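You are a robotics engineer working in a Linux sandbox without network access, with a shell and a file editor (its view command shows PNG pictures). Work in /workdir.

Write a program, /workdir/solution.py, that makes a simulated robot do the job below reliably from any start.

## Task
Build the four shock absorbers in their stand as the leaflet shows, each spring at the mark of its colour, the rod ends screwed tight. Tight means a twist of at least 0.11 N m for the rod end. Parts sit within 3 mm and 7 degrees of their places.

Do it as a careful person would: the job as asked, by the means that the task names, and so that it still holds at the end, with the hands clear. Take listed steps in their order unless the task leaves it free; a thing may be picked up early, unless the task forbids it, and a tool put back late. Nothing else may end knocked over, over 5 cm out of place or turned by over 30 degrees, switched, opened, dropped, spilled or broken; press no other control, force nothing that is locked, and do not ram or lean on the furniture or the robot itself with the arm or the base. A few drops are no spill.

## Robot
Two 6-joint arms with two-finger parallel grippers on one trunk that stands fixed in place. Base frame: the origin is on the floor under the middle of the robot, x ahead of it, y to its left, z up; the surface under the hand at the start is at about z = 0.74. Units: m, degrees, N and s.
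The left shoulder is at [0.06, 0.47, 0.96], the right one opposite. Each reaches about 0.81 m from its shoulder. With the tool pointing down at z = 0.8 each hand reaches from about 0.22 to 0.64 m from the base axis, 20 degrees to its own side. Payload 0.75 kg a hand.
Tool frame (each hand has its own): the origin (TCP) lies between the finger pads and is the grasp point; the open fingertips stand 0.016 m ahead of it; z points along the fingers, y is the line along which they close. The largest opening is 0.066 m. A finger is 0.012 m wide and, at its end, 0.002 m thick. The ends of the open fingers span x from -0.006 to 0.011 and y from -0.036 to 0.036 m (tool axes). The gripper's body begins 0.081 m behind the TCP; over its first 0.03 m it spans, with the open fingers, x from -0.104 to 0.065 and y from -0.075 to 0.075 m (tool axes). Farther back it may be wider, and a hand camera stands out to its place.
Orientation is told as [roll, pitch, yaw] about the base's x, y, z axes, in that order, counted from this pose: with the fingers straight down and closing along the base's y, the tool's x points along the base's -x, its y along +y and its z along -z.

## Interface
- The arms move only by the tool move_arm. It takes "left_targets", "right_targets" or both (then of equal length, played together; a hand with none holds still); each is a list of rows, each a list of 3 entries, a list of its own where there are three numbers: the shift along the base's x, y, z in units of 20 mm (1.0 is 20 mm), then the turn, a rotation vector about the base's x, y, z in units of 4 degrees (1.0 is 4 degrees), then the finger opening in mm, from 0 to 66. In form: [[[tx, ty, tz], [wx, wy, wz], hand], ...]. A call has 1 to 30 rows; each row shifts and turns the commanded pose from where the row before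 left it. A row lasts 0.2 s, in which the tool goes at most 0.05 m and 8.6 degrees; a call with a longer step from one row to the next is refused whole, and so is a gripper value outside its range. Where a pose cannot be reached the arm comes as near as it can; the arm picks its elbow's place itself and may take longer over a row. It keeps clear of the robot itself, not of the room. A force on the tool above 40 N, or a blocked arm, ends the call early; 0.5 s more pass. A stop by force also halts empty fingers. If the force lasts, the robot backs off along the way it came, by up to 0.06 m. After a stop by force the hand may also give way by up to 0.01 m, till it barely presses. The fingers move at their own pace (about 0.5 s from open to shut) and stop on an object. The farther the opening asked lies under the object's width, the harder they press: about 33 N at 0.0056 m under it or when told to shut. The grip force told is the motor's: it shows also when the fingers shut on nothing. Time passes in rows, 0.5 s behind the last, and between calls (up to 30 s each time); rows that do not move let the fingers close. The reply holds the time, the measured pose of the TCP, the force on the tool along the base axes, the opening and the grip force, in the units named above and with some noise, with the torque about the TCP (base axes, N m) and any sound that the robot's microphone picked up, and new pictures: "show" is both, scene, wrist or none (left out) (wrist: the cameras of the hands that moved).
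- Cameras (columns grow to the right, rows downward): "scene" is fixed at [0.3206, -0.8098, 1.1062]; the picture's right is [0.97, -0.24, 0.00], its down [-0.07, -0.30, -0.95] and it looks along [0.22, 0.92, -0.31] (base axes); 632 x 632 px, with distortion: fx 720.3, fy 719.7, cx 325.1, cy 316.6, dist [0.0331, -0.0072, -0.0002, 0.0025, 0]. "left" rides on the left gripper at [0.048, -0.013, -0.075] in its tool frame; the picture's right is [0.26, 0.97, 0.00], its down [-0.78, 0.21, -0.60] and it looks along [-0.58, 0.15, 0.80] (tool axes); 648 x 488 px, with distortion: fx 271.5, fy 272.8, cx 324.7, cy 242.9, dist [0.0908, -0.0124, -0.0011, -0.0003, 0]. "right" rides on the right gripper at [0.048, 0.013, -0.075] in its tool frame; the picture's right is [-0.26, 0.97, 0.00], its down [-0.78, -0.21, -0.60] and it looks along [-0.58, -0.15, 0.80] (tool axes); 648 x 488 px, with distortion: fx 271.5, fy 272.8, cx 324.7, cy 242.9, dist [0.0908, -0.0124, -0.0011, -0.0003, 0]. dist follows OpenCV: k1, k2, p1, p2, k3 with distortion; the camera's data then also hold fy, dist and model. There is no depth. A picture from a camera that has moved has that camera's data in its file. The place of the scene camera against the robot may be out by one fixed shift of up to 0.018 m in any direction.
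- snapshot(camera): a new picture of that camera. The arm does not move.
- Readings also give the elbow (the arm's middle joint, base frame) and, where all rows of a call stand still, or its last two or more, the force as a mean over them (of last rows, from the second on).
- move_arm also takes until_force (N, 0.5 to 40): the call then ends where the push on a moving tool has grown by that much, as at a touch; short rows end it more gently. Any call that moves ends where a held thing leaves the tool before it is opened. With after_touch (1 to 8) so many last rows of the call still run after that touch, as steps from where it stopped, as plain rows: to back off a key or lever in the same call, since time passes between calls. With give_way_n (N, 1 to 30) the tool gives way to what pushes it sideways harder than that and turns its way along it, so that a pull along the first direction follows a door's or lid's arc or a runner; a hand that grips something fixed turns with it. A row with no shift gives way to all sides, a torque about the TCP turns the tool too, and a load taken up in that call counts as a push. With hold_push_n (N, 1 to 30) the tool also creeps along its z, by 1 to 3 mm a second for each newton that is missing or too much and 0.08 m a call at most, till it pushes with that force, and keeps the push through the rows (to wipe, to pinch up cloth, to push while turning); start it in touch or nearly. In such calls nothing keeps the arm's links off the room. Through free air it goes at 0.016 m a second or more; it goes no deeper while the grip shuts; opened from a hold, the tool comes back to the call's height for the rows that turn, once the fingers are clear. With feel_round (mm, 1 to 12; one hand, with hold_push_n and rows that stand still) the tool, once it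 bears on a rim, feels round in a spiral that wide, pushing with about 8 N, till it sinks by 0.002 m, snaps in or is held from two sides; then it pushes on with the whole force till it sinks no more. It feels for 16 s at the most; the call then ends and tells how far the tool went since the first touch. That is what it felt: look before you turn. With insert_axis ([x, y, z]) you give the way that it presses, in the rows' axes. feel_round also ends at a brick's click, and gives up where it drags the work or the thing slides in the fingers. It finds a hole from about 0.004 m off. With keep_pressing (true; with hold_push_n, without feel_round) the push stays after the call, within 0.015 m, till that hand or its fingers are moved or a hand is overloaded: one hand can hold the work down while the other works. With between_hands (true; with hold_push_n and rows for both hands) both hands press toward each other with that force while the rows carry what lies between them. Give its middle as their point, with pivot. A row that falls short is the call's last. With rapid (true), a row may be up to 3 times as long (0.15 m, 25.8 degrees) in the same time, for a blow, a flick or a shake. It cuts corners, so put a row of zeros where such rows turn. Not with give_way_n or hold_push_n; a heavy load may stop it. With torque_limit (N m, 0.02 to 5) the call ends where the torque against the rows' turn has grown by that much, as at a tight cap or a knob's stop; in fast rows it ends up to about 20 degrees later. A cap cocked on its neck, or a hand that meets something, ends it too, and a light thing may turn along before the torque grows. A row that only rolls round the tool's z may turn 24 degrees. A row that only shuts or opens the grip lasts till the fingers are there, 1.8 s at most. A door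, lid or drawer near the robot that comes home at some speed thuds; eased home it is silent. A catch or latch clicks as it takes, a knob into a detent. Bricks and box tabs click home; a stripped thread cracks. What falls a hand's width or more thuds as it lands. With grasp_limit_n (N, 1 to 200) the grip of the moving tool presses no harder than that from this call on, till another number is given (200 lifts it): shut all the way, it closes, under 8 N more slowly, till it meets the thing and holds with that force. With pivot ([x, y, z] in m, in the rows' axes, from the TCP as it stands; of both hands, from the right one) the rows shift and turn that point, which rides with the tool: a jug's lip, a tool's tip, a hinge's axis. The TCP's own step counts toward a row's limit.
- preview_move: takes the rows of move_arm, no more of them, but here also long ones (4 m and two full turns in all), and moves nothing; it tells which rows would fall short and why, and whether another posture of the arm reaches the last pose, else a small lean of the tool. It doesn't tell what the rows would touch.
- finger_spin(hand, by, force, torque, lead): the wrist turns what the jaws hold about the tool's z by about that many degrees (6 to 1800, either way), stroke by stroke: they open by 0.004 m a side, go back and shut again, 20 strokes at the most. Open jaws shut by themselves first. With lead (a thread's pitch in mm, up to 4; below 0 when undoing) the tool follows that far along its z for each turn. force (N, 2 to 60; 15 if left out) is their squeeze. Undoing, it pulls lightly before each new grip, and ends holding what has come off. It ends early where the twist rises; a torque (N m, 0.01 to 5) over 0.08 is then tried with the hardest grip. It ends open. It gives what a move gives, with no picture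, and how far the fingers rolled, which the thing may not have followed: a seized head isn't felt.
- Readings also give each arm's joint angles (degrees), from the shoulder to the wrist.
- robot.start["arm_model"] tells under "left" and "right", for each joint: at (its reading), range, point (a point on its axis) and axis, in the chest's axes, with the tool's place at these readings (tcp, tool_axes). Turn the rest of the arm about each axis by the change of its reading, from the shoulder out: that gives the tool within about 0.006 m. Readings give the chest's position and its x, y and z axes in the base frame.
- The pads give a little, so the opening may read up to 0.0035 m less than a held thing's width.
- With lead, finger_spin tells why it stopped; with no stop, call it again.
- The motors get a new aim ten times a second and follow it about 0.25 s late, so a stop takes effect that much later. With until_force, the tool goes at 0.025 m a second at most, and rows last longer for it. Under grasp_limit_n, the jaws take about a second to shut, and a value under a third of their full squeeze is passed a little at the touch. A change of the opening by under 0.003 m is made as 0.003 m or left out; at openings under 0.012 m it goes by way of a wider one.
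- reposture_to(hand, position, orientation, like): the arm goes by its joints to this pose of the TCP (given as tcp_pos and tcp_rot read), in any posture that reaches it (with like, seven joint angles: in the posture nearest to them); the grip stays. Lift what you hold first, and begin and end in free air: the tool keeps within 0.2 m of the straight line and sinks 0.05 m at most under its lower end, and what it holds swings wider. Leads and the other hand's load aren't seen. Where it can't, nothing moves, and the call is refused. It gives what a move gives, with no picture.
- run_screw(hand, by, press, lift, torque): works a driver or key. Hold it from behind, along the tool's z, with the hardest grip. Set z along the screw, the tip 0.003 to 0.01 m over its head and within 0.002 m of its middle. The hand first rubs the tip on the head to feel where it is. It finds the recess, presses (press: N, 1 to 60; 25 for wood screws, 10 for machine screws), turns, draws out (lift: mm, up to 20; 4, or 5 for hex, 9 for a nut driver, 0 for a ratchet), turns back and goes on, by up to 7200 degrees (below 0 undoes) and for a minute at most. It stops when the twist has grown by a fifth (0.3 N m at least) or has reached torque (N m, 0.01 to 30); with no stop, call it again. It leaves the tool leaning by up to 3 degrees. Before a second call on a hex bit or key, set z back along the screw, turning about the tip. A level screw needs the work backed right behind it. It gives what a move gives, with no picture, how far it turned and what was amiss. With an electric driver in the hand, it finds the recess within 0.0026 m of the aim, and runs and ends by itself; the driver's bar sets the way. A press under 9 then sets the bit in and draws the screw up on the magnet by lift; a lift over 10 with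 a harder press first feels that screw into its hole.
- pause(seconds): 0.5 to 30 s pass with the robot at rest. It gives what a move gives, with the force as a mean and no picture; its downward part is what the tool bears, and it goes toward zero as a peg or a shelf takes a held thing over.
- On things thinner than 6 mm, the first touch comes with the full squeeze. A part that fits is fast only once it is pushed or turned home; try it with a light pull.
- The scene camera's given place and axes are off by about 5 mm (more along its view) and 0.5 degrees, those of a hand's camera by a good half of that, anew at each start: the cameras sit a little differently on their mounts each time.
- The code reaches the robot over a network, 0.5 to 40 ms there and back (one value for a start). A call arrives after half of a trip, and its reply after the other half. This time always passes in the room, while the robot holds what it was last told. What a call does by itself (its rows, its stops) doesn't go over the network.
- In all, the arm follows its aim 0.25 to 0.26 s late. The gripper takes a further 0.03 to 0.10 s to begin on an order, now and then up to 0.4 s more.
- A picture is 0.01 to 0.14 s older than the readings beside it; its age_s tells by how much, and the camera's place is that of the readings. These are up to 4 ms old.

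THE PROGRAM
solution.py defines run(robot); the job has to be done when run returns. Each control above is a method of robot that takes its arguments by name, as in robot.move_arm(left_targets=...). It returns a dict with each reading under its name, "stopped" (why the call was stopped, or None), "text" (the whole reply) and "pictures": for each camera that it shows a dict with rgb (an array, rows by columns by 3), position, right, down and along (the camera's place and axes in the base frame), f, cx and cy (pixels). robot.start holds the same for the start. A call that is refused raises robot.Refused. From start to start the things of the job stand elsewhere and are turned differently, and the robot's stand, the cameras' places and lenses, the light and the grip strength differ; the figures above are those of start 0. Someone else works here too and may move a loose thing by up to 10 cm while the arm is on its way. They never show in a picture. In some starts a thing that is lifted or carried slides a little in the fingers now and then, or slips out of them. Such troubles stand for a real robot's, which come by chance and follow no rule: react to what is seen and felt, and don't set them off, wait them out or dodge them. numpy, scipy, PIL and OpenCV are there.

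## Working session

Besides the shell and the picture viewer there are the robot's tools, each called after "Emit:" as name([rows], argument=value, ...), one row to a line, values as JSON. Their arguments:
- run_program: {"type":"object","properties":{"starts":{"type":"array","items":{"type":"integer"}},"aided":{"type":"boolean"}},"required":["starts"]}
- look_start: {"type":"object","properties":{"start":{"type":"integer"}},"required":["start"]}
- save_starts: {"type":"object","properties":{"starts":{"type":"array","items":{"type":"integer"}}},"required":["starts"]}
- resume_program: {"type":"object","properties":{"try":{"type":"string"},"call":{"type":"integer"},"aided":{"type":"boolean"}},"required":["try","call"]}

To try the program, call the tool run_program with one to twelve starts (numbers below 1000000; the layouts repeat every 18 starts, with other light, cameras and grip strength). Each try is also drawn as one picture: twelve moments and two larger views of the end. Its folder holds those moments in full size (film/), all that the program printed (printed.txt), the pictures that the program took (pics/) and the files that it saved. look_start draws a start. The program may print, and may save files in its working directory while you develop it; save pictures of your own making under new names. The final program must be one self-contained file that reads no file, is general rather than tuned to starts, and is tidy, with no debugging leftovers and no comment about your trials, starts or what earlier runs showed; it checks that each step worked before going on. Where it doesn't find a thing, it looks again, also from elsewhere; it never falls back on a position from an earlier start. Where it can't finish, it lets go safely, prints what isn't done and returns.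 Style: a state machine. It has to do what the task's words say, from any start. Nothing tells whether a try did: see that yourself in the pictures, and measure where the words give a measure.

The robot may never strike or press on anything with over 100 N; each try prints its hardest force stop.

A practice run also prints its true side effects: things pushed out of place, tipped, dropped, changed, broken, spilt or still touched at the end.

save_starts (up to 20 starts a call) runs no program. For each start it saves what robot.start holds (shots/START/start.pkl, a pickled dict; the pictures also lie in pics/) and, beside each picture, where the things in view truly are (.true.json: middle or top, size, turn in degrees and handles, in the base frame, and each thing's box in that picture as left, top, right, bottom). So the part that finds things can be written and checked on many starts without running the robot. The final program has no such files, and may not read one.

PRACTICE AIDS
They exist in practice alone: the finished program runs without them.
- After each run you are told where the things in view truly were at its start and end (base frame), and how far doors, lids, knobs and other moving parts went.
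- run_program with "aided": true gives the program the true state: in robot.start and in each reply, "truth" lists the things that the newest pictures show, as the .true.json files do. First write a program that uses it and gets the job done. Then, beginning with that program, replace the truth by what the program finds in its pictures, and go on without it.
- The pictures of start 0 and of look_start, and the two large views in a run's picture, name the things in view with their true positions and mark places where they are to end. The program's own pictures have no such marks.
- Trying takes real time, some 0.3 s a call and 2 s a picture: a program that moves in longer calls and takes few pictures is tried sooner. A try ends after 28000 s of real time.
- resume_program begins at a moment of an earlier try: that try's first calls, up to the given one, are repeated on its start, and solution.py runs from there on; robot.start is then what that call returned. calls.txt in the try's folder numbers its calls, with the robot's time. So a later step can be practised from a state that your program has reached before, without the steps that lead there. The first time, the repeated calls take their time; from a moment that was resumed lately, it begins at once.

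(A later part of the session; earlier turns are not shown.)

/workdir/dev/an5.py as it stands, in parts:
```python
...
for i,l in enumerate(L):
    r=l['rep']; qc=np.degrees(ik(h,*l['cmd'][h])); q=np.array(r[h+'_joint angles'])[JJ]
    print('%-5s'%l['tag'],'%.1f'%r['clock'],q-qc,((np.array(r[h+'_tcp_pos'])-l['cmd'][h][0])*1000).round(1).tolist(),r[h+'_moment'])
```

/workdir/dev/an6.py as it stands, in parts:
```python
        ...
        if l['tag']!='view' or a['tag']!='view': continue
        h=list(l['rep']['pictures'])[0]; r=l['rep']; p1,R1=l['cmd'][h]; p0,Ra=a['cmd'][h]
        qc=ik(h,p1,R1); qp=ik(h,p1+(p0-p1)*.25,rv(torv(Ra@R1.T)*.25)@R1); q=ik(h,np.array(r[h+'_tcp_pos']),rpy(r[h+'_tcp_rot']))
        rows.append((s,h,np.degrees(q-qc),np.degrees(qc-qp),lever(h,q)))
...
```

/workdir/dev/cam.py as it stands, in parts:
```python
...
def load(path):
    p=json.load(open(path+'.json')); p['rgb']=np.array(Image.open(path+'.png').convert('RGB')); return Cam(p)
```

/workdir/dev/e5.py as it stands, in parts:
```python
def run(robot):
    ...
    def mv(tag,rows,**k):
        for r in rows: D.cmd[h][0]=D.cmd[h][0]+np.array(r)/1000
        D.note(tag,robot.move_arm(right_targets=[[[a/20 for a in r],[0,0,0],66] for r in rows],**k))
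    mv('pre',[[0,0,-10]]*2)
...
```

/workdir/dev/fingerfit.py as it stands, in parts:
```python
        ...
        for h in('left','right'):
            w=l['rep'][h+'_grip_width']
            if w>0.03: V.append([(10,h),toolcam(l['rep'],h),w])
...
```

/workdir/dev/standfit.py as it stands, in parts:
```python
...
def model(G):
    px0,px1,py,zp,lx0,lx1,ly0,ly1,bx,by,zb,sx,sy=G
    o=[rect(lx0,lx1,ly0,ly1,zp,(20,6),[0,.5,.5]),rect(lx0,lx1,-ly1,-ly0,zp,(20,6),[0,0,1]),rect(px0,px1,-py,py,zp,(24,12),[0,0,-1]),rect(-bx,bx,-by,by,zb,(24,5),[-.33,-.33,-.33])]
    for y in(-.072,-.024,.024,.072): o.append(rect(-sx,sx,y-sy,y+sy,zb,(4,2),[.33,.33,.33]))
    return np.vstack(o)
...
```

```bash
mkdir -p /workdir/src; cd /workdir/src; cat > 10_geometry.py <<'E'
"""Build four shock absorbers in their stand.

Lengths are in mm, angles in degrees, poses are 4 x 4 matrices. The world frame sits on the board under
the middle of the stand: z up, y along the row of slots toward the red mark.
"""
import itertools

import cv2
import numpy as np
from scipy.spatial import ConvexHull
from scipy.spatial.transform import Rotation

cv2.setNumThreads(1)
UP = np.array([0.0, 0.0, 1.0])


# ---------------------------------------------------------------- geometry

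def spin(axis, degrees):
    """Turn about the x, y or z axis (0, 1, 2); takes arrays of angles too."""
    angle = np.radians(np.asarray(degrees, float))
    pose = np.tile(np.eye(4), angle.shape + (1, 1))
    i, j = (axis + 1) % 3, (axis + 2) % 3
    pose[..., i, i] = pose[..., j, j] = np.cos(angle)
    pose[..., j, i] = np.sin(angle)
    pose[..., i, j] = -np.sin(angle)
    return pose


def rx(degrees):
    return spin(0, degrees)


def ry(degrees):
    return spin(1, degrees)


def rz(degrees):
    return spin(2, degrees)


def shift(x, y, z):
    pose = np.eye(4)
    pose[:3, 3] = x, y, z
    return pose


def inverse(pose):
    return np.linalg.inv(pose)


def carry(pose, points):
    """Points of a frame, given in that frame's parent."""
    return np.asarray(points, float) @ np.swapaxes(pose[..., :3, :3], -1, -2) + (
        pose[..., None, :3, 3] if pose.ndim > 2 else pose[:3, 3])


def twist(vector):
    """Pose from a shift and a rotation vector."""
    pose = shift(*vector[:3])
    pose[:3, :3] = cv2.Rodrigues(np.radians(np.asarray(vector[3:], float)))[0]
    return pose


def untwist(pose):
    turn = Rotation.from_matrix(pose[..., :3, :3]).as_rotvec(degrees=True)
    return np.concatenate([pose[..., :3, 3], turn], -1)


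def nudged(pose, vector):
    """The pose shifted, and turned about its own origin, along its parent's axes."""
    moved = twist(np.r_[0, 0, 0, vector[3:]]) @ pose
    moved[:3, 3] = pose[:3, 3] + vector[:3]
    return moved


def gap(start, end):
    """The vector that nudges one pose into the other."""
    vector = untwist(end @ inverse(start))
    vector[..., :3] = end[..., :3, 3] - start[..., :3, 3]
    return vector


def length(vector):
    return np.linalg.norm(vector, axis=-1)


def unit(vector):
    return vector / np.maximum(length(vector), 1e-12)[..., None]


def angle_between(a, b):
    return np.degrees(np.arccos(np.clip((unit(a) * unit(b)).sum(-1), -1, 1)))


def box_corners(xs, ys, zs):
    return np.array(list(itertools.product(xs, ys, zs)), float)


def ring_points(radius, z, count):
    angle = np.arange(count) * 2 * np.pi / count
    return np.c_[radius * np.cos(angle), radius * np.sin(angle), np.full(count, float(z))]


class Solid:
    """A convex body, kept as the planes of its faces."""

    def __init__(self, corners, planes=None):
        self.corners = np.asarray(corners, float)
        self.planes = np.unique(ConvexHull(corners).equations.round(6), axis=0) if planes is None else planes

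    def at(self, pose):
        return Solid(carry(pose, self.corners), self.planes @ inverse(pose))

    def distance(self, points):
        """Distance from the nearest face's plane; negative inside."""
        return (points @ self.planes[:, :3].T + self.planes[:, 3]).max(-1)

    def hides(self, eye, points, margin):
        """Which lines of sight pass through the body grown by the margin."""
        room = margin - (self.planes[:, :3] @ eye + self.planes[:, 3])
        rate = (points - eye) @ self.planes[:, :3].T
        reach = room / np.where(abs(rate) < 1e-9, 1e-9, rate)
        enter = np.where(rate < 0, reach, 0).max(-1)
        leave = np.where(rate >= 0, reach, 1).min(-1)
        return np.maximum(enter, 0) < np.minimum(leave, 1)


def box(xs, ys, zs):
    return Solid(box_corners(xs, ys, zs))


def drum(radius, low, high, sides=16):
    return Solid(np.vstack([ring_points(radius, low, sides), ring_points(radius, high, sides)]))


E
cat > 20_vision.py <<'E'
# ---------------------------------------------------------------- pictures

def sample(image, pixels):
    """Interpolated values of an image at an array of (column, row) places."""
    flat = pixels.reshape(-1, 2).astype(np.float32)
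    padded = np.resize(flat, (len(flat) // 1024 + 1, 1024, 2))
    values = cv2.remap(image, padded, None, cv2.INTER_LINEAR, borderMode=cv2.BORDER_REPLICATE)
    return values.reshape((-1,) + image.shape[2:])[:len(flat)].reshape(pixels.shape[:-1] + image.shape[2:])


class View:
    """A picture, the pose of its camera, and the bodies known to be in the way."""

    def __init__(self, picture, pose, screens=()):
        self.rgb = np.asarray(picture["rgb"])[..., :3].astype(np.float32)
        self.focal = np.array([picture["f"], picture.get("fy", picture["f"])])
        self.centre = np.array([picture["cx"], picture["cy"]])
        self.lens = np.array(picture.get("dist", [0, 0, 0, 0, 0]), float)
        self.pose = pose
        self.screens = list(screens)

    @property
    def eye(self):
        return self.pose[:3, 3]

    def move_to(self, pose):
        """Correct the camera's pose; the screens ride along."""
        change = pose @ inverse(self.pose)
        self.screens = [screen.at(change) for screen in self.screens]
        self.pose = pose

    def project(self, points):
        local = (points - self.eye) @ self.pose[:3, :3]
        depth = np.maximum(local[..., 2], 1e-3)
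        x, y = np.clip(local[..., 0] / depth, -2, 2), np.clip(local[..., 1] / depth, -2, 2)
        k1, k2, p1, p2, k3 = self.lens
        r2 = np.minimum(x * x + y * y, 3.0)
        scale = 1 + r2 * (k1 + r2 * (k2 + r2 * k3))
        u = x * scale + 2 * p1 * x * y + p2 * (r2 + 2 * x * x)
        v = y * scale + 2 * p2 * x * y + p1 * (r2 + 2 * y * y)
        return np.stack([u, v], -1) * self.focal + self.centre

    def rays(self, pixels):
        matrix = np.array([[self.focal[0], 0, self.centre[0]], [0, self.focal[1], self.centre[1]], [0, 0, 1]])
        flat = cv2.undistortPointsIter(np.array(pixels, float).reshape(-1, 1, 2), matrix, self.lens, None, None,
                                       (cv2.TERM_CRITERIA_COUNT, 20, 0)).reshape(-1, 2)
        return np.c_[flat, np.ones(len(flat))] @ self.pose[:3, :3].T

    def on_level(self, pixels, z):
        rays = self.rays(pixels)
        return self.eye + rays * (z - self.eye[2]) / np.minimum(rays[:, 2:], -1e-3)

    def shows(self, points, others=(), margin=1.0):
        """Which points lie in the picture with nothing known in front of them."""
        pixels = self.project(points)
        seen = ((pixels > 3) & (pixels < np.array(self.rgb.shape[1::-1]) - 4)).all(-1)
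        for solid in itertools.chain(self.screens, others):
            seen[seen] = ~solid.hides(self.eye, points[seen], margin)
        return seen


class Outline:
    """Points on a body's edges, with the edge's direction, its outer side, and the change of colour across it.

    The colour is a weighting of red, green and blue that rises outward; all zeros stands for any change.
    """

    def __init__(self, points, along, outward, colour):
        self.points, self.along, self.outward, self.colour = (
            np.array(np.broadcast_to(np.asarray(a, float), np.shape(points))) for a in (points, along, outward, colour))

    def __getitem__(self, keep):
        return Outline(self.points[keep], self.along[keep], self.outward[keep], self.colour[keep])

    def __len__(self):
        return len(self.points)

    def at(self, pose):
        turn = pose[:3, :3].T
        return Outline(carry(pose, self.points), self.along @ turn, self.outward @ turn, self.colour)

    @staticmethod
    def join(pieces):
        return Outline(*(np.vstack([getattr(piece, field) for piece in pieces])
                         for field in ("points", "along", "outward", "colour")))

    @staticmethod
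    def line(start, end, count, outward, colour):
        start, end = np.array(start, float), np.array(end, float)
        return Outline(np.linspace(start, end, count + 2)[1:-1], unit(end - start), outward, colour)

    @staticmethod
    def rectangle(xs, ys, z, counts, colour):
        return Outline.join(
            [Outline.line((x, ys[0], z), (x, ys[1], z), counts[0], (side, 0, 0), colour) for x, side in zip(xs, (-1, 1))]
            + [Outline.line((xs[0], y, z), (xs[1], y, z), counts[1], (0, side, 0), colour) for y, side in zip(ys, (-1, 1))])

    def traced(self, view):
        """Pixels, and unit vectors along and across the edge in the picture."""
        pixels = view.project(self.points)
        along = unit(view.project(self.points + 0.1 * self.along) - pixels)
        across = along[:, ::-1] * [1, -1]
        side = ((view.project(self.points + 0.1 * self.outward) - pixels) * across).sum(1)
        return pixels, along, across * np.where(side < 0, -1, 1)[:, None]


ANY = np.zeros(3)
LIGHTER = np.full(3, 0.5)
DARKER = -LIGHTER
EDGE_STEP = 0.5


def edge_profiles(view, outline, radius):
    """Strength of the expected edge at offsets across each outline point."""
    pixels, along, across = outline.traced(view)
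    offsets = np.arange(-radius - 1.5, radius + 1.51, EDGE_STEP)
    places = pixels[:, None] + across[:, None] * offsets[:, None]
    profile = sum(sample(view.rgb, places + k * along[:, None]) for k in (-1, 0, 1)) / 3
    change = profile[:, 2:] - profile[:, :-2]
    signed = (change * outline.colour[:, None]).sum(2)
    strength = np.where(outline.colour.any(1)[:, None], signed, length(change))
    return pixels, across, offsets[1:-1], strength


def find_edges(view, outline, radius, weakest=4.0):
    """The edge nearest each outline point: where it is, the way across it, and whether there is one."""
    pixels, across, offsets, strength = edge_profiles(view, outline, radius)
    before, here, after = strength[:, :-2], strength[:, 1:-1], strength[:, 2:]
    peaks = np.where((here >= before) & (here >= after) & (here > weakest), np.sqrt(abs(here)), 0)
    rows = np.arange(len(pixels))
    best = np.argmax(peaks * np.exp(-0.5 * (offsets[1:-1] / radius) ** 2), 1)
    a, b, c = before[rows, best], here[rows, best], after[rows, best]
    offset = offsets[1:-1][best] + EDGE_STEP * np.clip((a - c) / (2 * (a - 2 * b + c) - 1e-9), -1, 1)
    return pixels + across * offset[:, None], across, peaks[rows, best] > 0


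def edge_slopes(view, points, across, pivot):
    """Pixels across the edge for each mm and degree by which the body is nudged."""
    pixels = view.project(points)
    slope = np.stack([((view.project(points + 0.01 * e) - pixels) * across).sum(1) / 0.01 for e in np.eye(3)], 1)
    return np.hstack([slope, np.radians(np.cross(points - pivot, slope))])


class Fit:
    """A pose, its covariance as a nudge, and how many outline points were looked for and found."""

    def __init__(self, pose, spread, sought=0, found=0):
        self.pose, self.sought, self.found = pose, sought, found
        self.spread = np.diag(np.square(spread)) if np.ndim(spread) == 1 else spread

    @property
    def share(self):
        return self.found / max(self.sought, 1)


EDGE_NOISE = 0.7


def fit_outline(view, outline_at, guess, radii, weakest=4.0):
    """Pull a pose onto the picture's edges, in ever narrower searches; outline_at gives the visible outline."""
    prior = np.linalg.inv(guess.spread)
    pose, weight, miss, outline = guess.pose, prior, np.zeros(0), ()
    for radius in radii:
        outline = outline_at(pose)
        if len(outline) < 6:
            return Fit(guess.pose, guess.spread)
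        targets, across, present = find_edges(view, outline, radius, weakest)
        own = carry(inverse(pose), outline.points[present])
        targets, across = targets[present], across[present]
        for scale in (radius / 2, radius / 3, radius / 4, radius / 4):
            points = carry(pose, own)
            miss = ((targets - view.project(points)) * across).sum(1)
            slopes = edge_slopes(view, points, across, pose[:3, 3])
            trust = 1 / (1 + (miss / scale) ** 2) / max(EDGE_NOISE, scale) ** 2
            weight = prior + slopes.T @ (slopes * trust[:, None])
            pose = nudged(pose, np.linalg.solve(weight, slopes.T @ (miss * trust) + prior @ gap(pose, guess.pose)))
    return Fit(pose, np.linalg.inv(weight), len(outline), int((abs(miss) < 0.8).sum()))


E
cat > 30_arm.py <<'E'
# ---------------------------------------------------------------- arms

SHOULDER = (60.0, 470.0, 960.0)
ELBOW = (59.5, 0.0, 300.0)
FOREARM, HAND = 300.0, 199.7
JOINT_LOW = np.array([-170.0, -95, 30, -168, 10, -170])
JOINT_HIGH = np.array([170.0, 67, 170, 168, 120, 170])
SAG = np.array([0, 1.25, 1.1, 6.0, 7.0, 0])
FRICTION = np.array([0.04, 0.8, 0.46, 0.14, 0.24, 0.15])
ROW_SHIFT, ROW_TURN, CALL_ROWS = 45.0, 8.0, 30
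WIDEST = 66.0
NOMINAL_MOUNT = np.array([[-0.2560, -0.7756, -0.5770, 48.3], [0.9667, -0.2055, -0.1527, 12.8],
                          [-0.0005, -0.5969, 0.8023, -74.7], [0, 0, 0, 1]])
FINGER_TIP = 15.9
FINGER_BLADE = Solid([(-0.7, 0, FINGER_TIP), (9.5, 0, FINGER_TIP), (-0.7, 2, FINGER_TIP), (9.5, 2, FINGER_TIP),
                      (15.4, 2.5, -15), (15.4, 15.1, -15), (-13, 15, -15), (-28, 6, -58), (-28, 24, -58),
                      (24, 5, -58), (24, 24, -58)])
FINGER_KNUCKLE = drum(12, 2, 22, 10).at(shift(22, 0, -45) @ rx(-90))
MIRROR = np.diag([1.0, -1, 1, 1])


def finger_solids(opening):
    return [solid.at(side @ shift(0, opening / 2, 0))
            for side in (np.eye(4), MIRROR) for solid in (FINGER_BLADE, FINGER_KNUCKLE)]


def finger_outline(opening):
    half = Outline.join([
        Outline.line((-0.72, 0.08, FINGER_TIP), (-20.8, 5.55, -40), 26, (-1, -1, 0), LIGHTER),
        Outline.line((0.5, 0.08, FINGER_TIP), (8.5, 0.08, FINGER_TIP), 7, (0, -1, 0.5), LIGHTER),
        Outline.line((9.5, 0.58, FINGER_TIP), (15.4, 15.1, -15), 18, (1, 0.5, 1), LIGHTER)]).at(shift(0, opening / 2, 0))
    return Outline.join([half, half.at(MIRROR)])


def links(sign, joints):
    """Frames of the shoulder, the elbow, the wrist and the tool in the base frame."""
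    q = np.moveaxis(np.asarray(joints, float), -1, 0)
    shoulder = shift(SHOULDER[0], -sign * SHOULDER[1], SHOULDER[2]) @ rz(sign * q[0]) @ ry(q[1])
    elbow = shoulder @ shift(*ELBOW) @ ry(q[2])
    wrist = elbow @ shift(0, 0, FOREARM) @ rz(sign * q[3]) @ ry(q[4])
    return shoulder, elbow, wrist, wrist @ rz(sign * q[5]) @ shift(0, 0, HAND)


def joints_for(sign, tool):
    """Joint angles, elbow up and wrist bent forward, for tool poses in the base frame; NaN out of reach."""
    wrist = tool[..., :3, 3] - HAND * tool[..., :3, 2] - [SHOULDER[0], -sign * SHOULDER[1], SHOULDER[2]]
    upper, crank = np.hypot(ELBOW[0], ELBOW[2]), np.arctan2(ELBOW[0], ELBOW[2])
    cosine = (length(wrist) ** 2 - upper ** 2 - FOREARM ** 2) / (2 * upper * FOREARM)
    bend = np.arccos(np.where(abs(cosine) <= 1, cosine, np.nan))
    waist = np.degrees(np.arctan2(wrist[..., 1], wrist[..., 0]))
    lift = np.degrees(np.arctan2(length(wrist[..., :2]), wrist[..., 2]) - crank
                      - np.arctan2(FOREARM * np.sin(bend), upper + FOREARM * cosine))
    elbow = np.degrees(bend + crank)
    rest = ry(-lift - elbow) @ rz(-waist) @ tool
    return np.stack([sign * waist, lift, elbow, sign * np.degrees(np.arctan2(rest[..., 1, 2], rest[..., 0, 2])),
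                     np.degrees(np.arccos(np.clip(rest[..., 2, 2], -1, 1))),
                     sign * np.degrees(np.arctan2(rest[..., 2, 1], -rest[..., 2, 0]))], -1)


def weight_levers(sign, joints):
    """Lever of the arm's own weight on each joint, in m of the hand's weight."""
    shoulder, elbow, wrist, tool = links(sign, joints)
    s, e, w = shoulder[..., :3, 3], elbow[..., :3, 3], wrist[..., :3, 3]
    hand, fore, upper = w + 90 * tool[..., :3, 2], (e + w) / 2, (s + e) / 2

    def lever(point, origin, axis):
        return (np.cross(point - origin, -UP) * axis).sum(-1) / 1000

    pitch = shoulder[..., :3, 1]
    none = np.zeros(s.shape[:-1])
    return np.stack([none, lever(hand, s, pitch) + 0.9 * lever(fore, s, pitch) + 0.8 * lever(upper, s, pitch),
                     lever(hand, e, pitch) + 0.9 * lever(fore, e, pitch), sign * lever(hand, w, elbow[..., :3, 2]),
                     lever(hand, w, wrist[..., :3, 1]), none], -1)


def hanging(heading, tilt, roll=0):
    """Tool orientation with the fingers tilted from straight down toward the heading."""
    return rz(heading) @ ry(180 - np.asarray(tilt)) @ rz(roll)


class Calibration:
    """Where the tool truly is for given joint readings, learnt from the camera's views of the stand.

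    The unknowns are the joints' offsets, their give under the arm's weight, the base's place and the tool's.
    """
    DOUBT = np.array([1.5, 1.5, 1.5, 4, 4, 3] + [0.01, 1.5, 1.5, 4, 4, 0.01]
                     + [12, 12, 3, 0.15, 0.15, 1.5] + [1.5, 1.5, 2.5, 0.3, 0.3, 0.3])

    def __init__(self, sign, base):
        self.sign, self.base = sign, base
        self.values = np.zeros(len(self.DOUBT))
        self.sightings = []

    def tool(self, joints, values=None):
        values = self.values if values is None else values
        true = joints + values[:6] + values[6:12] * weight_levers(self.sign, joints)
        return twist(values[12:18]) @ self.base @ links(self.sign, true)[3] @ twist(values[18:])

    def joints(self, tool):
        values = self.values
        true = joints_for(self.sign, inverse(twist(values[12:18]) @ self.base) @ tool @ inverse(twist(values[18:])))
        read = true - values[:6]
        for _ in range(2):
            read = true - values[:6] - values[6:12] * weight_levers(self.sign, read)
        return read

    def learn(self, joints, tool, spread):
        """Add a measured tool pose; sightings from postures like this one count the most."""
        self.sightings = self.sightings[:8] + self.sightings[8:][-30:] + [(joints, tool, spread)]
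        postures, tools, spreads = (np.array(column) for column in zip(*self.sightings))
        far = 1 - np.exp(-length((postures - joints) * [1, 1, 1, 0.4, 0.4, 0.4]) / 25)
        slack = (0.15 + 0.55 * far)[:, None] * [1, 1, 1, 0.3, 0.3, 0.3]
        whiten = np.linalg.inv(np.linalg.cholesky(spreads + slack[:, None] ** 2 * np.eye(6)))

        def misses(values):
            return (whiten @ gap(self.tool(postures, values), tools)[..., None])[..., 0]

        for step in range(3 if len(postures) < 8 else 1):
            miss = misses(self.values)
            trust = np.repeat(1 / (1 + (length(miss) / 6) ** 2), 6) if len(postures) > 3 else np.ones(miss.size)
            slopes = np.stack([(miss - misses(self.values + 0.01 * e)).ravel() / 0.01
                               for e in np.eye(len(self.values))], 1)
            weight = slopes.T @ (slopes * trust[:, None]) + np.diag(self.DOUBT ** -2.0)
            self.values = self.values + np.linalg.solve(
                weight, slopes.T @ (miss.ravel() * trust) - self.values / self.DOUBT ** 2)


class Blocked(Exception):
    """The robot ended a move early."""


class Arm:
    """One arm, moved in the world frame with the lag of its joints made good."""

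    def __init__(self, robot, name, base):
        self.robot, self.name = robot, name
        self.sign = 1 if name == "right" else -1
        self.model = Calibration(self.sign, base)
        self.mount = NOMINAL_MOUNT if self.sign > 0 else MIRROR @ NOMINAL_MOUNT @ np.diag([-1.0, 1, 1, 1])
        self.trim = np.zeros((2, 6))
        self.asked = WIDEST
        self.read(robot.start)
        self.command = self.joints.copy()

    def read(self, reply):
        self.reply = reply
        pose = shift(*np.array(reply[self.name + "_tcp_pos"]) * 1000)
        pose[:3, :3] = Rotation.from_euler("xyz", reply[self.name + "_tcp_rot"], degrees=True).as_matrix()
        self.joints = joints_for(self.sign, pose @ ry(180))
        if np.isnan(self.joints).any():
            self.joints = np.delete(reply[self.name + "_joint angles"], 2)
        self.opening = reply[self.name + "_grip_width"] * 1000

    @property
    def tool(self):
        return self.model.tool(self.joints)

    def can_reach(self, joints):
        return ((joints > JOINT_LOW) & (joints < JOINT_HIGH)).all(-1)

    def reposture(self, joints):
        """Go by the robot's own planner, after which the commanded pose is known exactly."""
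        pose = links(self.sign, joints)[3] @ ry(180)
        angles = Rotation.from_matrix(pose[:3, :3]).as_euler("xyz", degrees=True)
        self.read(self.robot.reposture_to(hand=self.name, position=(pose[:3, 3] / 1000).tolist(),
                                          orientation=angles.tolist(), like=np.insert(joints, 2, 0).tolist()))
        self.command = np.array(joints, float)

    def lag(self, joints, way):
        """How far the command has to lead a joint that is moving the given way."""
        return way * FRICTION - SAG * weight_levers(self.sign, joints) + np.where(way > 0, *self.trim)

    def follow(self, path, rest=0, picture=False, learn=True, **options):
        """Lead the joints along a path, one row to each of its points."""
        commands, reached, lead = [self.command], self.joints.copy(), self.command - self.joints
        way = np.zeros(6)
        for joints in path:
            moving = abs(joints - reached) > 0.02
            way = np.where(moving, np.sign(joints - reached), way)
            reached = np.where(moving, joints, reached)
            commands.append(reached + np.where(way == 0, lead, self.lag(reached, way)))
        self.play(np.array(commands), rest, picture, **options)
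        if learn:
            surprise = np.clip(self.command - self.joints - self.lag(self.joints, way), -0.3, 0.3) * abs(way)
            calm = 1.0 if len(path) < 2 or abs(path[-1] - path[-2]).max() < 1.5 else 0.4
            self.trim += calm * surprise * np.where([way > 0, way < 0], 0.85, 0.35)
            self.trim = np.clip(self.trim, -0.9, 0.9)

    def play(self, commands, rest, picture, **options):
        """Send commanded joint angles as rows, split where a row would be too long."""
        poses = links(self.sign, commands)[3]
        steps = gap(poses[:-1], poses[1:]) if len(poses) > 1 else np.zeros((0, 6))
        rows = []
        for step in steps:
            pieces = int(max(length(step[:3]) / 49.5, length(step[3:]) / 8.5)) + 1
            rows += [[(step[:3] / pieces / 20).tolist(), (step[3:] / pieces / 4).tolist(), self.asked]] * pieces
        rows += [[[0, 0, 0], [0, 0, 0], self.asked]] * rest
        self.command = commands[-1]
        for first in range(0, len(rows), CALL_ROWS):
            if picture and first + CALL_ROWS >= len(rows):
                options["show"] = "wrist"
            self.read(self.robot.move_arm(**{self.name + "_targets": rows[first:first + CALL_ROWS]}, **options))
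            if self.reply["stopped"]:
                self.command = self.joints + self.lag(self.joints, np.ones(6)) - FRICTION
                raise Blocked(self.reply["stopped"])

    def paced(self, path, fastest=1.0):
        """A finely divided joint path resampled to rows that start and end gently."""
        poses = links(self.sign, path)[3]
        steps = gap(poses[:-1], poses[1:])
        cost = np.maximum.reduce([length(steps[:, :3]) / ROW_SHIFT, length(steps[:, 3:]) / ROW_TURN,
                                  abs(np.diff(path, axis=0)).max(1) / 12]) / fastest
        clock = np.r_[0, np.cumsum(cost + 1e-9)]
        rows = np.r_[0.45, np.ones(max(int(np.ceil(clock[-1] - 1.2)), 0)), 0.55, 0.2]
        ticks = np.cumsum(rows) / rows.sum() * clock[-1]
        return np.stack([np.interp(ticks, clock, column) for column in path.T], 1)

    def straight(self, goal, start=None):
        """Joint path that takes the tool straight to a pose."""
        start = self.tool if start is None else start
        vector = gap(start, goal)
        count = int(max(length(vector[:3]) / 5, length(vector[3:]) / 2)) + 2
        return self.model.joints(np.array([nudged(start, vector * t) for t in np.linspace(0, 1, count)]))

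    def slide(self, goal, speed=15.0, **options):
        """Move the tool straight to a pose, by about so many mm a row."""
        path = self.straight(goal)
        if np.isnan(path).any():
            raise Blocked("out of reach")
        self.follow(self.paced(path, speed / ROW_SHIFT), **options)

    def settle(self, goal, sideways=0.3, upward=0.8, tries=4):
        """Take out what is left of the way to a pose; says whether that worked."""
        for attempt in range(tries + 1):
            error = gap(self.tool, goal)
            if length(error[:2]) < sideways and abs(error[2]) < upward and length(error[3:]) < 0.7:
                return True
            joints = self.model.joints(goal)
            if attempt == tries or np.isnan(joints).any():
                return False
            self.follow([joints], rest=1)

    def grip(self, opening, force=None, picture=False):
        self.asked = float(np.clip(opening, 0, WIDEST))
        options = {"grasp_limit_n": force} if force else {}
        self.play(self.command[None], 2, picture, **options)

    def view(self, picture=None):
        """The hand camera's picture that came with the last reply, or a new one."""
        picture = picture or (self.reply.get("pictures") or {}).get(self.name)
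        if picture is None:
            self.play(self.command[None], 1, True)
            picture = self.reply["pictures"][self.name]
        tool = self.tool
        return View(picture, tool @ self.mount, [solid.at(tool) for solid in finger_solids(self.opening)])

    def find_mount(self, view):
        """Measure where the camera sits on the hand by the outline of the open fingers."""
        outline = finger_outline(self.opening)
        own = View({"rgb": view.rgb, "f": view.focal[0], "fy": view.focal[1], "cx": view.centre[0],
                    "cy": view.centre[1], "dist": view.lens}, self.mount)
        own.rgb = 60 * np.log(view.rgb + 20)

        def visible(pose):
            placed = outline.at(pose @ shift(*-self.mount[:3, 3]))
            return placed[own.shows(placed.points)]

        fit = fit_outline(own, visible, Fit(shift(*self.mount[:3, 3]), [4, 4, 4, 0.3, 0.3, 0.3]), (24, 20, 12, 6, 3), 8)
        own.rgb = view.rgb
        fit = fit_outline(own, visible, Fit(fit.pose, [2, 2, 2, 0.3, 0.3, 0.3]), (2, 2))
        if fit.found > 50:
            self.mount = inverse(fit.pose @ shift(*-self.mount[:3, 3])) @ self.mount
        return fit.found > 50


E
cat > 40_stand.py <<'E'
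# ---------------------------------------------------------------- the stand

BOARD_HEIGHT = 749.0
PLATE_TOP, BLOCK_TOP = 4.0, 16.6
SLOTS = (-72.0, -24.0, 24.0, 72.0)
LABEL_X, LABEL_Y = (-38.75, -21.6), (6.0, 90.0)
STAND_BLOCK = box((-17.45, 17.45), (-97.5, 97.5), (0, BLOCK_TOP))
STAND_PLATE = box((-41.1, 40.8), (-103.9, 103.9), (0, PLATE_TOP))
STAND_OUTLINE = Outline.join(
    [Outline.rectangle(LABEL_X, LABEL_Y, PLATE_TOP, (28, 8), (0, 0.5, 0.5)),
     Outline.rectangle(LABEL_X, (-LABEL_Y[1], -LABEL_Y[0]), PLATE_TOP, (28, 8), (0, 0, 1)),
     Outline.rectangle((-41.1, 40.8), (-103.9, 103.9), PLATE_TOP, (40, 16), (0, 0, -1)),
     Outline.rectangle((-17.45, 17.45), (-97.5, 97.5), BLOCK_TOP, (40, 8), DARKER)]
    + [Outline.rectangle((-4.1, 4.1), (y - 6.55, y + 6.55), BLOCK_TOP, (5, 3), LIGHTER) for y in SLOTS])


def search_labels(view, reach, turns):
    """Match the red and the yellow mark against the picture laid flat; gives a score and the stand's pose."""
    cell = 2.0
    smooth = cv2.GaussianBlur(view.rgb, (0, 0), 1) + 8
    red = np.clip(np.log(smooth[..., 0] / smooth[..., 1]) - 0.3, 0, 0.8)
    yellow = np.clip(np.log(smooth[..., 1] / smooth[..., 2]) - 0.6, 0, 0.8) * (red < 0.2)
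    ticks = np.arange(-reach - 120, reach + 121, cell)
    grid = np.stack(np.meshgrid(ticks, ticks, [PLATE_TOP], indexing="ij"), -1)[:, :, 0]
    pixels = view.project(grid)
    inside = ((pixels > 0) & (pixels < view.rgb.shape[1::-1])).all(-1)
    flats = [sample(layer, pixels) * inside for layer in (red, yellow)]
    ticks = np.arange(-120, 121, cell)
    patch = np.stack(np.meshgrid(ticks, ticks, [0], indexing="ij"), -1)[:, :, 0]
    best = (-np.inf, None)
    for turn, size in itertools.product(turns, (0.88, 1.0, 1.13)):
        own = carry(rz(-turn), patch) / size
        scores = []
        for flat, side in zip(flats, (1, -1)):
            outside = np.maximum(abs(own[..., 0] - np.mean(LABEL_X)) - np.ptp(LABEL_X) / 2,
                                 abs(side * own[..., 1] - np.mean(LABEL_Y)) - np.ptp(LABEL_Y) / 2)
            inner, rim = outside < 0, (outside > 1) & (outside < 8)
            kernel = (inner / inner.sum() - rim / rim.sum()).astype(np.float32)
            scores.append(cv2.matchTemplate(flat.astype(np.float32), kernel, cv2.TM_CCORR))
        score = np.minimum(*scores) + 0.5 * sum(scores)
        i, j = np.unravel_index(np.argmax(score), score.shape)
        if score[i, j] > best[0]:
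            place = np.array([i * cell - reach, j * cell - reach, 0])
            best = (score[i, j], shift(*(view.eye + (place - view.eye) / size)) @ rz(turn))
    return best


def fit_stand(view, guess, radii, others=()):
    def visible(pose):
        outline = STAND_OUTLINE.at(pose)
        outline = outline[~STAND_BLOCK.at(pose).hides(view.eye, outline.points, -0.2)]
        return outline[view.shows(outline.points, others, 2.0)]

    return fit_outline(view, visible, guess, radii)


def sight_stand(arm, view, guess, radii, others=()):
    """Take the camera's pose from the stand's edges and teach it to the arm's model."""
    fit = fit_stand(view, guess, radii, others)
    if fit.found < 70 or fit.share < 0.4:
        return False
    view.move_to(inverse(fit.pose) @ view.pose)
    tool = view.pose @ inverse(arm.mount)
    lever = np.eye(6)
    lever[:3, 3:] = np.radians(np.cross(np.eye(3), tool[:3, 3])).T
    arm.model.learn(arm.joints, tool, 2 * lever @ fit.spread @ lever.T)
    return True


E
cd /workdir; cat > /tmp/t.py <<'E'
import glob,pickle,time,numpy as np
exec(''.join(open(f).read() for f in sorted(glob.glob('/workdir/src/[1-4]*.py'))))
np.set_printoptions(precision=2,suppress=True,linewidth=200)
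K,X,G=pickle.load(open('/workdir/dev/fingerfit.pkl','rb'))
class Rb: pass
for s in(0,3,6,10):
    L=pickle.load(open(f'/workdir/runs/004_start{s}/log.pkl','rb')); rb=Rb(); rb.start=pickle.load(open(f'/workdir/shots/{s}/start.pkl','rb'))
    for h in('right','left'):
        a=Arm(rb,h,shift(-460,-30,-749)); m0=a.mount.copy(); ok=a.find_mount(a.view()); print(s,h,ok,gap(m0,a.mount),X[K.index((s,h))])
        k=0;o=[]
        for l in L:
            if l['tag']=='view' and h in l['rep']['pictures']:
                a.read(l['rep']); v=a.view(); t0=time.time(); p0=v.pose.copy()
                if not a.model.sightings:
                    sc,T=search_labels(v,160,np.arange(-15,16,3)); a.model.base=inverse(shift(*T[:2,3],0))@a.model.base; v=a.view(); T=shift(*-T[:2,3],0)@T
                    ok=sight_stand(a,v,Fit(T,[8,8,20,6,6,3]),(10,8,6,4,2.5,2))
                else:
                    sc,T=search_labels(v,30,np.arange(-6,7,3)) if k<3 else (0,np.eye(4))
                    ok=sight_stand(a,v,Fit(T,[8,8,20,6,6,3]),(8,6,4,2.5,2))
                k+=1; e=(inverse(v.pose@inverse(p0)))[:3,3]; o.append('%s%.1f(%.2fs)'%('' if ok else'FAIL',length(e),time.time()-t0))
        print('   ',*o); print('   ',a.model.values)
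E
python /tmp/t.py
```

```text
0 right True [-1.6  -0.89  1.58  0.15  0.02  0.28] [-1.59 -0.85  1.8   0.16 -0.04  0.28]
    23.4(0.34s) 14.9(0.17s) 1.6(0.17s) 2.1(0.10s) 3.0(0.10s) 0.2(0.10s) 2.4(0.11s) 0.4(0.06s) 0.8(0.06s) 1.1(0.06s) 0.4(0.06s) 0.6(0.06s)
    [ 1.16  0.06 -0.22  1.3  -2.92 -1.75  0.   -0.1  -0.37  1.39 -0.23  0.   -6.79 15.77 -2.42  0.31  0.3  -1.58 -0.62  0.41  1.86 -0.13 -0.11 -0.02]
0 left True [-1.15 -0.95 -0.04  0.17  0.09  0.06] [-0.98 -0.78 -0.28  0.26  0.05  0.11]
    30.7(0.33s) 3.5(0.17s) 0.6(0.18s) 1.4(0.10s) 0.6(0.10s) 1.1(0.10s) 0.8(0.09s) 0.4(0.05s) 0.5(0.05s) 1.2(0.05s) 0.9(0.05s) 0.4(0.05s)
    [-0.05 -0.15  0.14  0.2  -0.37 -2.3   0.   -0.01 -0.3   1.27  2.13  0.   -0.69  2.1  -2.96 -0.24  0.25 -0.15 -0.75  0.07  1.57  0.08 -0.    0.02]
3 right True [ 0.85  1.02 -1.24  0.17 -0.01 -0.27] [ 0.81  1.11 -1.07  0.19 -0.03 -0.25]
    33.5(0.27s) 0.9(0.14s) 1.7(0.16s) 3.2(0.10s) 0.1(0.10s) 0.8(0.11s) 0.1(0.09s) 2.0(0.05s) 0.4(0.05s) 0.5(0.04s) 1.2(0.06s) 0.6(0.06s)
    [ 0.23 -0.03 -0.1   1.17 -1.48 -0.19  0.   -0.19  0.73  1.79  0.34  0.    2.96  9.51 -2.62  0.08  0.04 -0.32 -0.72 -0.08  3.31 -0.13 -0.07 -0.  ]
3 left True [ 1.13 -2.13  3.88 -0.38  0.07 -0.09] [ 1.25 -2.05  3.6  -0.34  0.05 -0.07]
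    37.0(0.42s) 6.6(0.17s) 0.5(0.31s) 0.9(0.11s) 0.1(0.11s) 0.4(0.12s) 1.6(0.13s) 0.3(0.07s) 0.4(0.07s) 0.7(0.07s) 0.4(0.07s) 1.5(0.07s)
    [ 0.38 -0.03  0.25 -0.51 -0.37 -0.45  0.    0.09 -0.06  1.17  0.25  0.    3.2  -9.54 -2.64 -0.01 -0.06  0.24 -0.7  -0.18  1.32  0.08 -0.06  0.  ]
6 right True [-0.26  1.59  0.77  0.37 -0.11  0.16] [-0.28  1.64  0.95  0.37 -0.13  0.17]
    27.2(0.37s) 1.0(0.18s) 1.4(0.18s) 1.9(0.10s) 1.1(0.10s) 1.5(0.08s) 1.2(0.08s) 0.2(0.05s) 1.0(0.05s) 0.6(0.05s) 2.1(0.04s) 0.7(0.03s)
    [ 1.65  0.99  0.04 -5.88  0.   -2.01  0.   -0.24 -0.06 -1.4  -0.54  0.   -5.49  8.5  -1.29 -0.17 -0.26 -0.08 -1.09  0.58  1.43  0.25 -0.13 -0.02]
6 left True [-0.64  0.13 -1.97 -0.26  0.04 -0.22] [-0.52  0.2  -2.25 -0.22  0.02 -0.2 ]
    32.6(0.25s) 1.5(0.14s) 1.6(0.15s) 1.4(0.10s) 1.4(0.10s) 0.5(0.08s) 1.7(0.06s) 1.7(0.04s) 0.6(0.05s) 0.6(0.05s) 0.4(0.03s) 1.3(0.04s)
    [ 0.73  0.41 -0.11 -2.97  0.18  2.45  0.   -0.12  0.2   0.98 -0.51  0.   -4.63  0.87 -4.56  0.07 -0.29 -0.2  -0.61 -0.32  0.89 -0.1  -0.19 -0.02]
10 right True [ 3.73 -3.62 -1.79  0.09 -0.07  0.25] [ 3.77 -3.7  -1.59  0.03 -0.16  0.23]
    53.3(0.28s) 2.9(0.14s) 1.6(0.15s) 1.3(0.10s) 0.1(0.08s) 0.6(0.07s) 1.9(0.10s) 0.8(0.06s) 0.7(0.06s) 0.5(0.06s) 0.8(0.06s) 0.8(0.06s)
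    [ -0.07   0.02  -0.14   4.53  -2.09   0.59   0.    -0.1    0.72  -0.59   0.35   0.   -17.23  -8.93  -1.24   0.12   0.1   -1.4   -1.1    0.54   1.31  -0.09  -0.18   0.01]
10 left True [ 2.55  1.3  -2.4  -0.31  0.12 -0.12] [ 2.63  1.37 -2.71 -0.26  0.13 -0.12]
    34.9(0.30s) FAIL0.0(0.11s) 3.8(0.18s) 0.9(0.11s) 0.9(0.11s) 1.2(0.11s) 0.8(0.11s) 0.9(0.11s) 1.2(0.06s) 0.4(0.06s) 0.7(0.07s) 0.8(0.06s)
    [ 1.2   0.05  0.35 -4.31 -1.85  0.35  0.    0.02 -0.22  0.7   0.99  0.   -9.6   1.18 -3.78  0.01 -0.17 -0.11 -0.89 -0.22  2.36 -0.09 -0.09 -0.  ]
```

```bash
cd /workdir; cat > dev/harness.py <<'E'


# ================= development harness (not part of the final program)
import pickle, sys, types, zlib, os, time, traceback
np.set_printoptions(precision=2, suppress=True, linewidth=200)
def _register():
    m = types.ModuleType('sol'); sys.modules['sol'] = m
    for k, v in list(globals().items()):
        if isinstance(v, (type, types.FunctionType)) and getattr(v, '__module__', '') in (globals().get('__name__', 'builtins'), 'sol', 'builtins') and k[0] != '_':
            try: v.__module__ = 'sol'
            except TypeError: continue
            setattr(m, k, v)
def _slim(rep):
    o = {k: v for k, v in rep.items() if k != 'pictures'}
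    o['pictures'] = {h: dict({k: v for k, v in p.items() if k != 'rgb'}, crc=zlib.crc32(np.ascontiguousarray(p['rgb']).tobytes())) for h, p in (rep.get('pictures') or {}).items()}
    return o
class Spy:
    def __init__(s, robot):
        s._r = robot; s.start = robot.start; s.Refused = robot.Refused; s.n = 0; s.last = robot.start; s.f = open('log.pkl', 'wb'); s.truth = robot.start.get('truth')
        s.note('call', name='start', args={}, rep=_slim(robot.start))
    def note(s, kind, **d):
        pickle.dump(dict(d, kind=kind, n=s.n), s.f); s.f.flush()
    def __getattr__(s, name):
        if name.startswith('__'): raise AttributeError(name)
        def f(**k):
            rep = getattr(s._r, name)(**k); s.n += 1
            if 'clock' in rep: s.last = rep
            if rep.get('truth') is not None and rep.get('pictures'): s.truth = rep['truth']
            s.note('call', name=name, args=k, rep=_slim(rep)); return rep
        return f
class _P(pickle.Pickler):
    def persistent_id(s, o):
        if isinstance(o, Spy): return 'robot'
        if isinstance(o, dict) and 'pictures' in o and 'stopped' in o: return 'reply'
        if isinstance(o, View): return 'view'
def checkpoint(spy, state, tag=''):
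    os.makedirs('ck', exist_ok=True)
    with open('ck/%04d.pkl' % spy.n, 'wb') as f: _P(f).dump(state)
def restore(spy, path):
    class U(pickle.Unpickler):
        def persistent_load(s, i): return {'robot': spy, 'reply': spy.start if spy else None, 'view': None}[i]
    return U(open(path, 'rb')).load()
E
cat > dev/probe.py <<'E'
class P: pass
def shot(st, arm, tag):
    v = arm.view(); pic = arm.reply['pictures'][arm.name]
    arm.robot.note('view', tag=tag, hand=arm.name, pose=v.pose, tool=arm.tool, mount=arm.mount, opening=arm.opening, crc=zlib.crc32(np.ascontiguousarray(pic['rgb']).tobytes()), S=st.S, truth=arm.reply.get('truth'))
    return v
def fresh(st, arm, tag, sight=False):
    arm.play(arm.command[None], 1, True); v = shot(st, arm, tag)
    if sight:
        p0 = v.pose.copy(); ok = sight_stand(arm, v, Fit(np.eye(4), [3, 3, 3, 1, 1, 1]), (5, 3, 2, 2)); print('  sight', tag, ok, gap(p0, v.pose))
        if ok: shot(st, arm, tag + '+')
    return v
def things(st, spy, word):
    return [(np.array(t['centre']) * 1000 - st.S, t) for t in spy.truth if word in t['name']]
def near(st, spy, word, p):
    L = things(st, spy, word)
    return min(L, key=lambda a: length(a[0] - p)) if L else (np.full(3, np.nan), dict(tilt=None, yaw=None))
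def tell(st, arm, tag, word=None, goal=None):
    r = arm.reply; s = '%s t=%.0f n=%d %s p=%s' % (tag, r['clock'], arm.robot.n, arm.name[0], arm.tool[:3, 3])
    if goal is not None: s += ' err=%s' % gap(goal, arm.tool)
    s += ' w=%.1f f=%.1f' % (arm.opening, r[arm.name + '_gripper_force'])
    if word:
        c, t = near(st, arm.robot, word, arm.tool[:3, 3]); s += ' | %s %s tilt %s yaw %s' % (word, c, t['tilt'], t['yaw'])
    print(s + ''.join(' [%s: %s]' % (k, r[k]) for k in r if 'sound' in k or 'reach' in k or 'hear' in k))
def jgo(arm, T, **k):
    q = arm.model.joints(T); assert arm.can_reach(q), ('unreachable', q)
    arm.follow(arm.paced(np.linspace(arm.joints, q, 40)), **k)
def lifted(T, dz): return shift(0, 0, dz) @ T
def travel(arm, T, z=150, **k):
    A = arm.tool; A2 = lifted(A, max(0, z - A[2, 3])); B = lifted(T, max(0, z - T[2, 3]))
    path = np.vstack([arm.straight(A2), np.linspace(arm.model.joints(A2), arm.model.joints(B), 40), arm.straight(T, B)])
    assert not np.isnan(path).any(), 'unreachable'
    arm.follow(arm.paced(path), **k)
PARK = {'left': np.array([-10, 0, 95, 0, 80, 0.]), 'right': np.array([-10, 0, 95, 0, 80, 0.])}
def park(arm):
    A = arm.tool; A2 = lifted(A, max(0, 150 - A[2, 3]))
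    arm.follow(arm.paced(np.vstack([arm.straight(A2), np.linspace(arm.model.joints(A2), PARK[arm.name], 40)])))
def setup(spy):
    st = P(); d = min([t['centre'] for t in spy.start['truth'] if 'damper' in t['name']], key=lambda c: c[1])
    st.S = np.array([d[0] * 1000 - 2, d[1] * 1000 - 136, 749]); st.truth0 = spy.start['truth']
    st.arms = {h: Arm(spy, h, shift(*-st.S)) for h in ('left', 'right')}
    for a in st.arms.values():
        print('mount', a.find_mount(a.view())); a.reposture(PARK[a.name])
    for a in st.arms.values():
        s = a.sign
        for k, (az, tilt, roll, d) in enumerate(((30, 10, 0, 260), (65, 35, -30, 230), (10, 40, 30, 200), (40, 25, 60, 220), (45, 20, -70, 200))):
            R = hanging(s * az, tilt, s * roll); T = R.copy(); T[:3, 3] = -R[:3, :3] @ (a.mount[:3, 3] + d * unit(np.array([-0.25, -0.1 * s, 1])))
            jgo(a, T, rest=2, picture=True); v = shot(st, a, 'cal'); G = search_labels(v, 50, np.arange(-6, 7, 3))[1] if k < 3 else np.eye(4)
            p0 = v.pose.copy(); print('cal', a.name, sight_stand(a, v, Fit(G, [8, 8, 20, 6, 6, 3]), (10, 8, 6, 4, 2.5, 2)), gap(p0, v.pose))
        park(a)
    return st
def watch(st, arm, point, az, tilt=35, d=190):
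    R = hanging(az, tilt); T = R.copy(); T[:3, 3] = np.array(point) - R[:3, :3] @ (arm.mount[:3, 3] + d * unit(np.array([-0.28, -0.1 * arm.sign, 1])))
    travel(arm, T, rest=1)
def grasp_in_part(height, beta, depth=11, roll=0):
    """tool pose in the part's frame"""
    return shift(0, 0, height) @ hanging(0, beta, roll) @ shift(-3.5, 0, -depth)
def pick(st, a, T, word, opening, force, back=None):
    a.asked = opening; H = lifted(T, 45)
    travel(a, H, rest=1, picture=True); shot(st, a, word + ' hover'); tell(st, a, 'hover', word, H)
    a.slide(lifted(T, 12), 12); a.settle(lifted(T, 12)); fresh(st, a, word + ' low'); a.slide(T, 5); a.settle(T); tell(st, a, 'down', None, T)
    a.grip(0, force); a.play(a.command[None], 3, True); shot(st, a, word + ' shut'); tell(st, a, 'shut', word, T)
    a.slide(lifted(T, 50), 12, rest=1, picture=True); shot(st, a, word + ' up'); tell(st, a, 'up', word)
def run(robot):
    _register(); spy = Spy(robot)
    st = restore(spy, RESUME) if RESUME else setup(spy)
    def ck(tag): checkpoint(spy, st); print('CK', tag, spy.n)
    if not RESUME: ck('setup')
    try: stage(st, spy, st.arms['left'], st.arms['right'], ck)
    except Exception: print(traceback.format_exc()[-700:])
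    ck('end')
E
cat > dev/p1.py <<'E'
RESUME = None
def stage(st, spy, L, R, ck):
    c = min([np.array(t['centre']) * 1000 - st.S for t in st.truth0 if 'damper' in t['name']], key=lambda c: c[1])
    D = shift(*c) @ ry(90) @ shift(0, 0, -52.5)
    G = rz(-20) @ grasp_in_part(43, 57, 9)
    print(D @ G, L.model.joints(D @ G))
    pick(st, L, D @ G, 'damper', 36, 20); ck('picked')
    slot = shift(0, -72, 4)
    watch(st, R, (0, -72, 50), 60)
    T = lifted(slot, 40) @ G; travel(L, T, 130, rest=1); L.settle(T); fresh(st, L, 'above', True); tell(st, L, 'above', 'damper', T); fresh(st, R, 'side', True)
    T = lifted(slot, 17) @ G; L.slide(T, 8); L.settle(T); fresh(st, L, 'near', True); L.settle(T); tell(st, L, 'near', 'damper', T); fresh(st, R, 'side', True)
E
cat > build.sh <<'E'
#!/bin/bash
cd /workdir; cat src/[0-9]*.py > /tmp/core.py
if [ "$1" = final ]; then cp /tmp/core.py solution.py; else cat /tmp/core.py dev/harness.py "$@" > solution.py; fi
python -c "import ast;ast.parse(open('solution.py').read())"
E
chmod +x build.sh; ./build.sh dev/probe.py dev/p1.py
python - <<'E'
import json
for s in range(18):
    T=json.load(open(f'/workdir/shots/{s}/pics/000_scene.true.json'))['things']
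    d=[t['centre'] for t in T if 'damper' in t['name']]
    print(s,min(d,key=lambda c:c[1]) if d else None,[(t['name'][:6],t['tilt']) for t in T if t['tilt']>3 and 'damper' not in t['name']])
E
```

```text
0 [0.489, 0.146, 0.766] []
1 [0.489, 0.146, 0.766] []
2 [0.439, 0.146, 0.766] []
3 [0.439, 0.196, 0.766] [('rod en', 97)]
4 [0.489, 0.146, 0.766] []
5 [0.489, 0.146, 0.766] []
6 [0.489, 0.146, 0.766] [('spring', 62)]
7 [0.439, 0.196, 0.766] [('spring', 47)]
8 [0.489, 0.146, 0.766] [('rod en', 97), ('rod en', 97)]
9 [0.489, 0.146, 0.766] [('coil s', 90)]
10 [0.439, 0.146, 0.766] []
11 [0.439, 0.146, 0.766] []
12 [0.439, 0.196, 0.766] []
13 [0.439, 0.146, 0.766] [('coil s', 90)]
14 [0.489, 0.146, 0.766] []
15 [0.439, 0.146, 0.766] []
16 [0.489, 0.196, 0.766] []
17 [0.489, 0.146, 0.766] []
```

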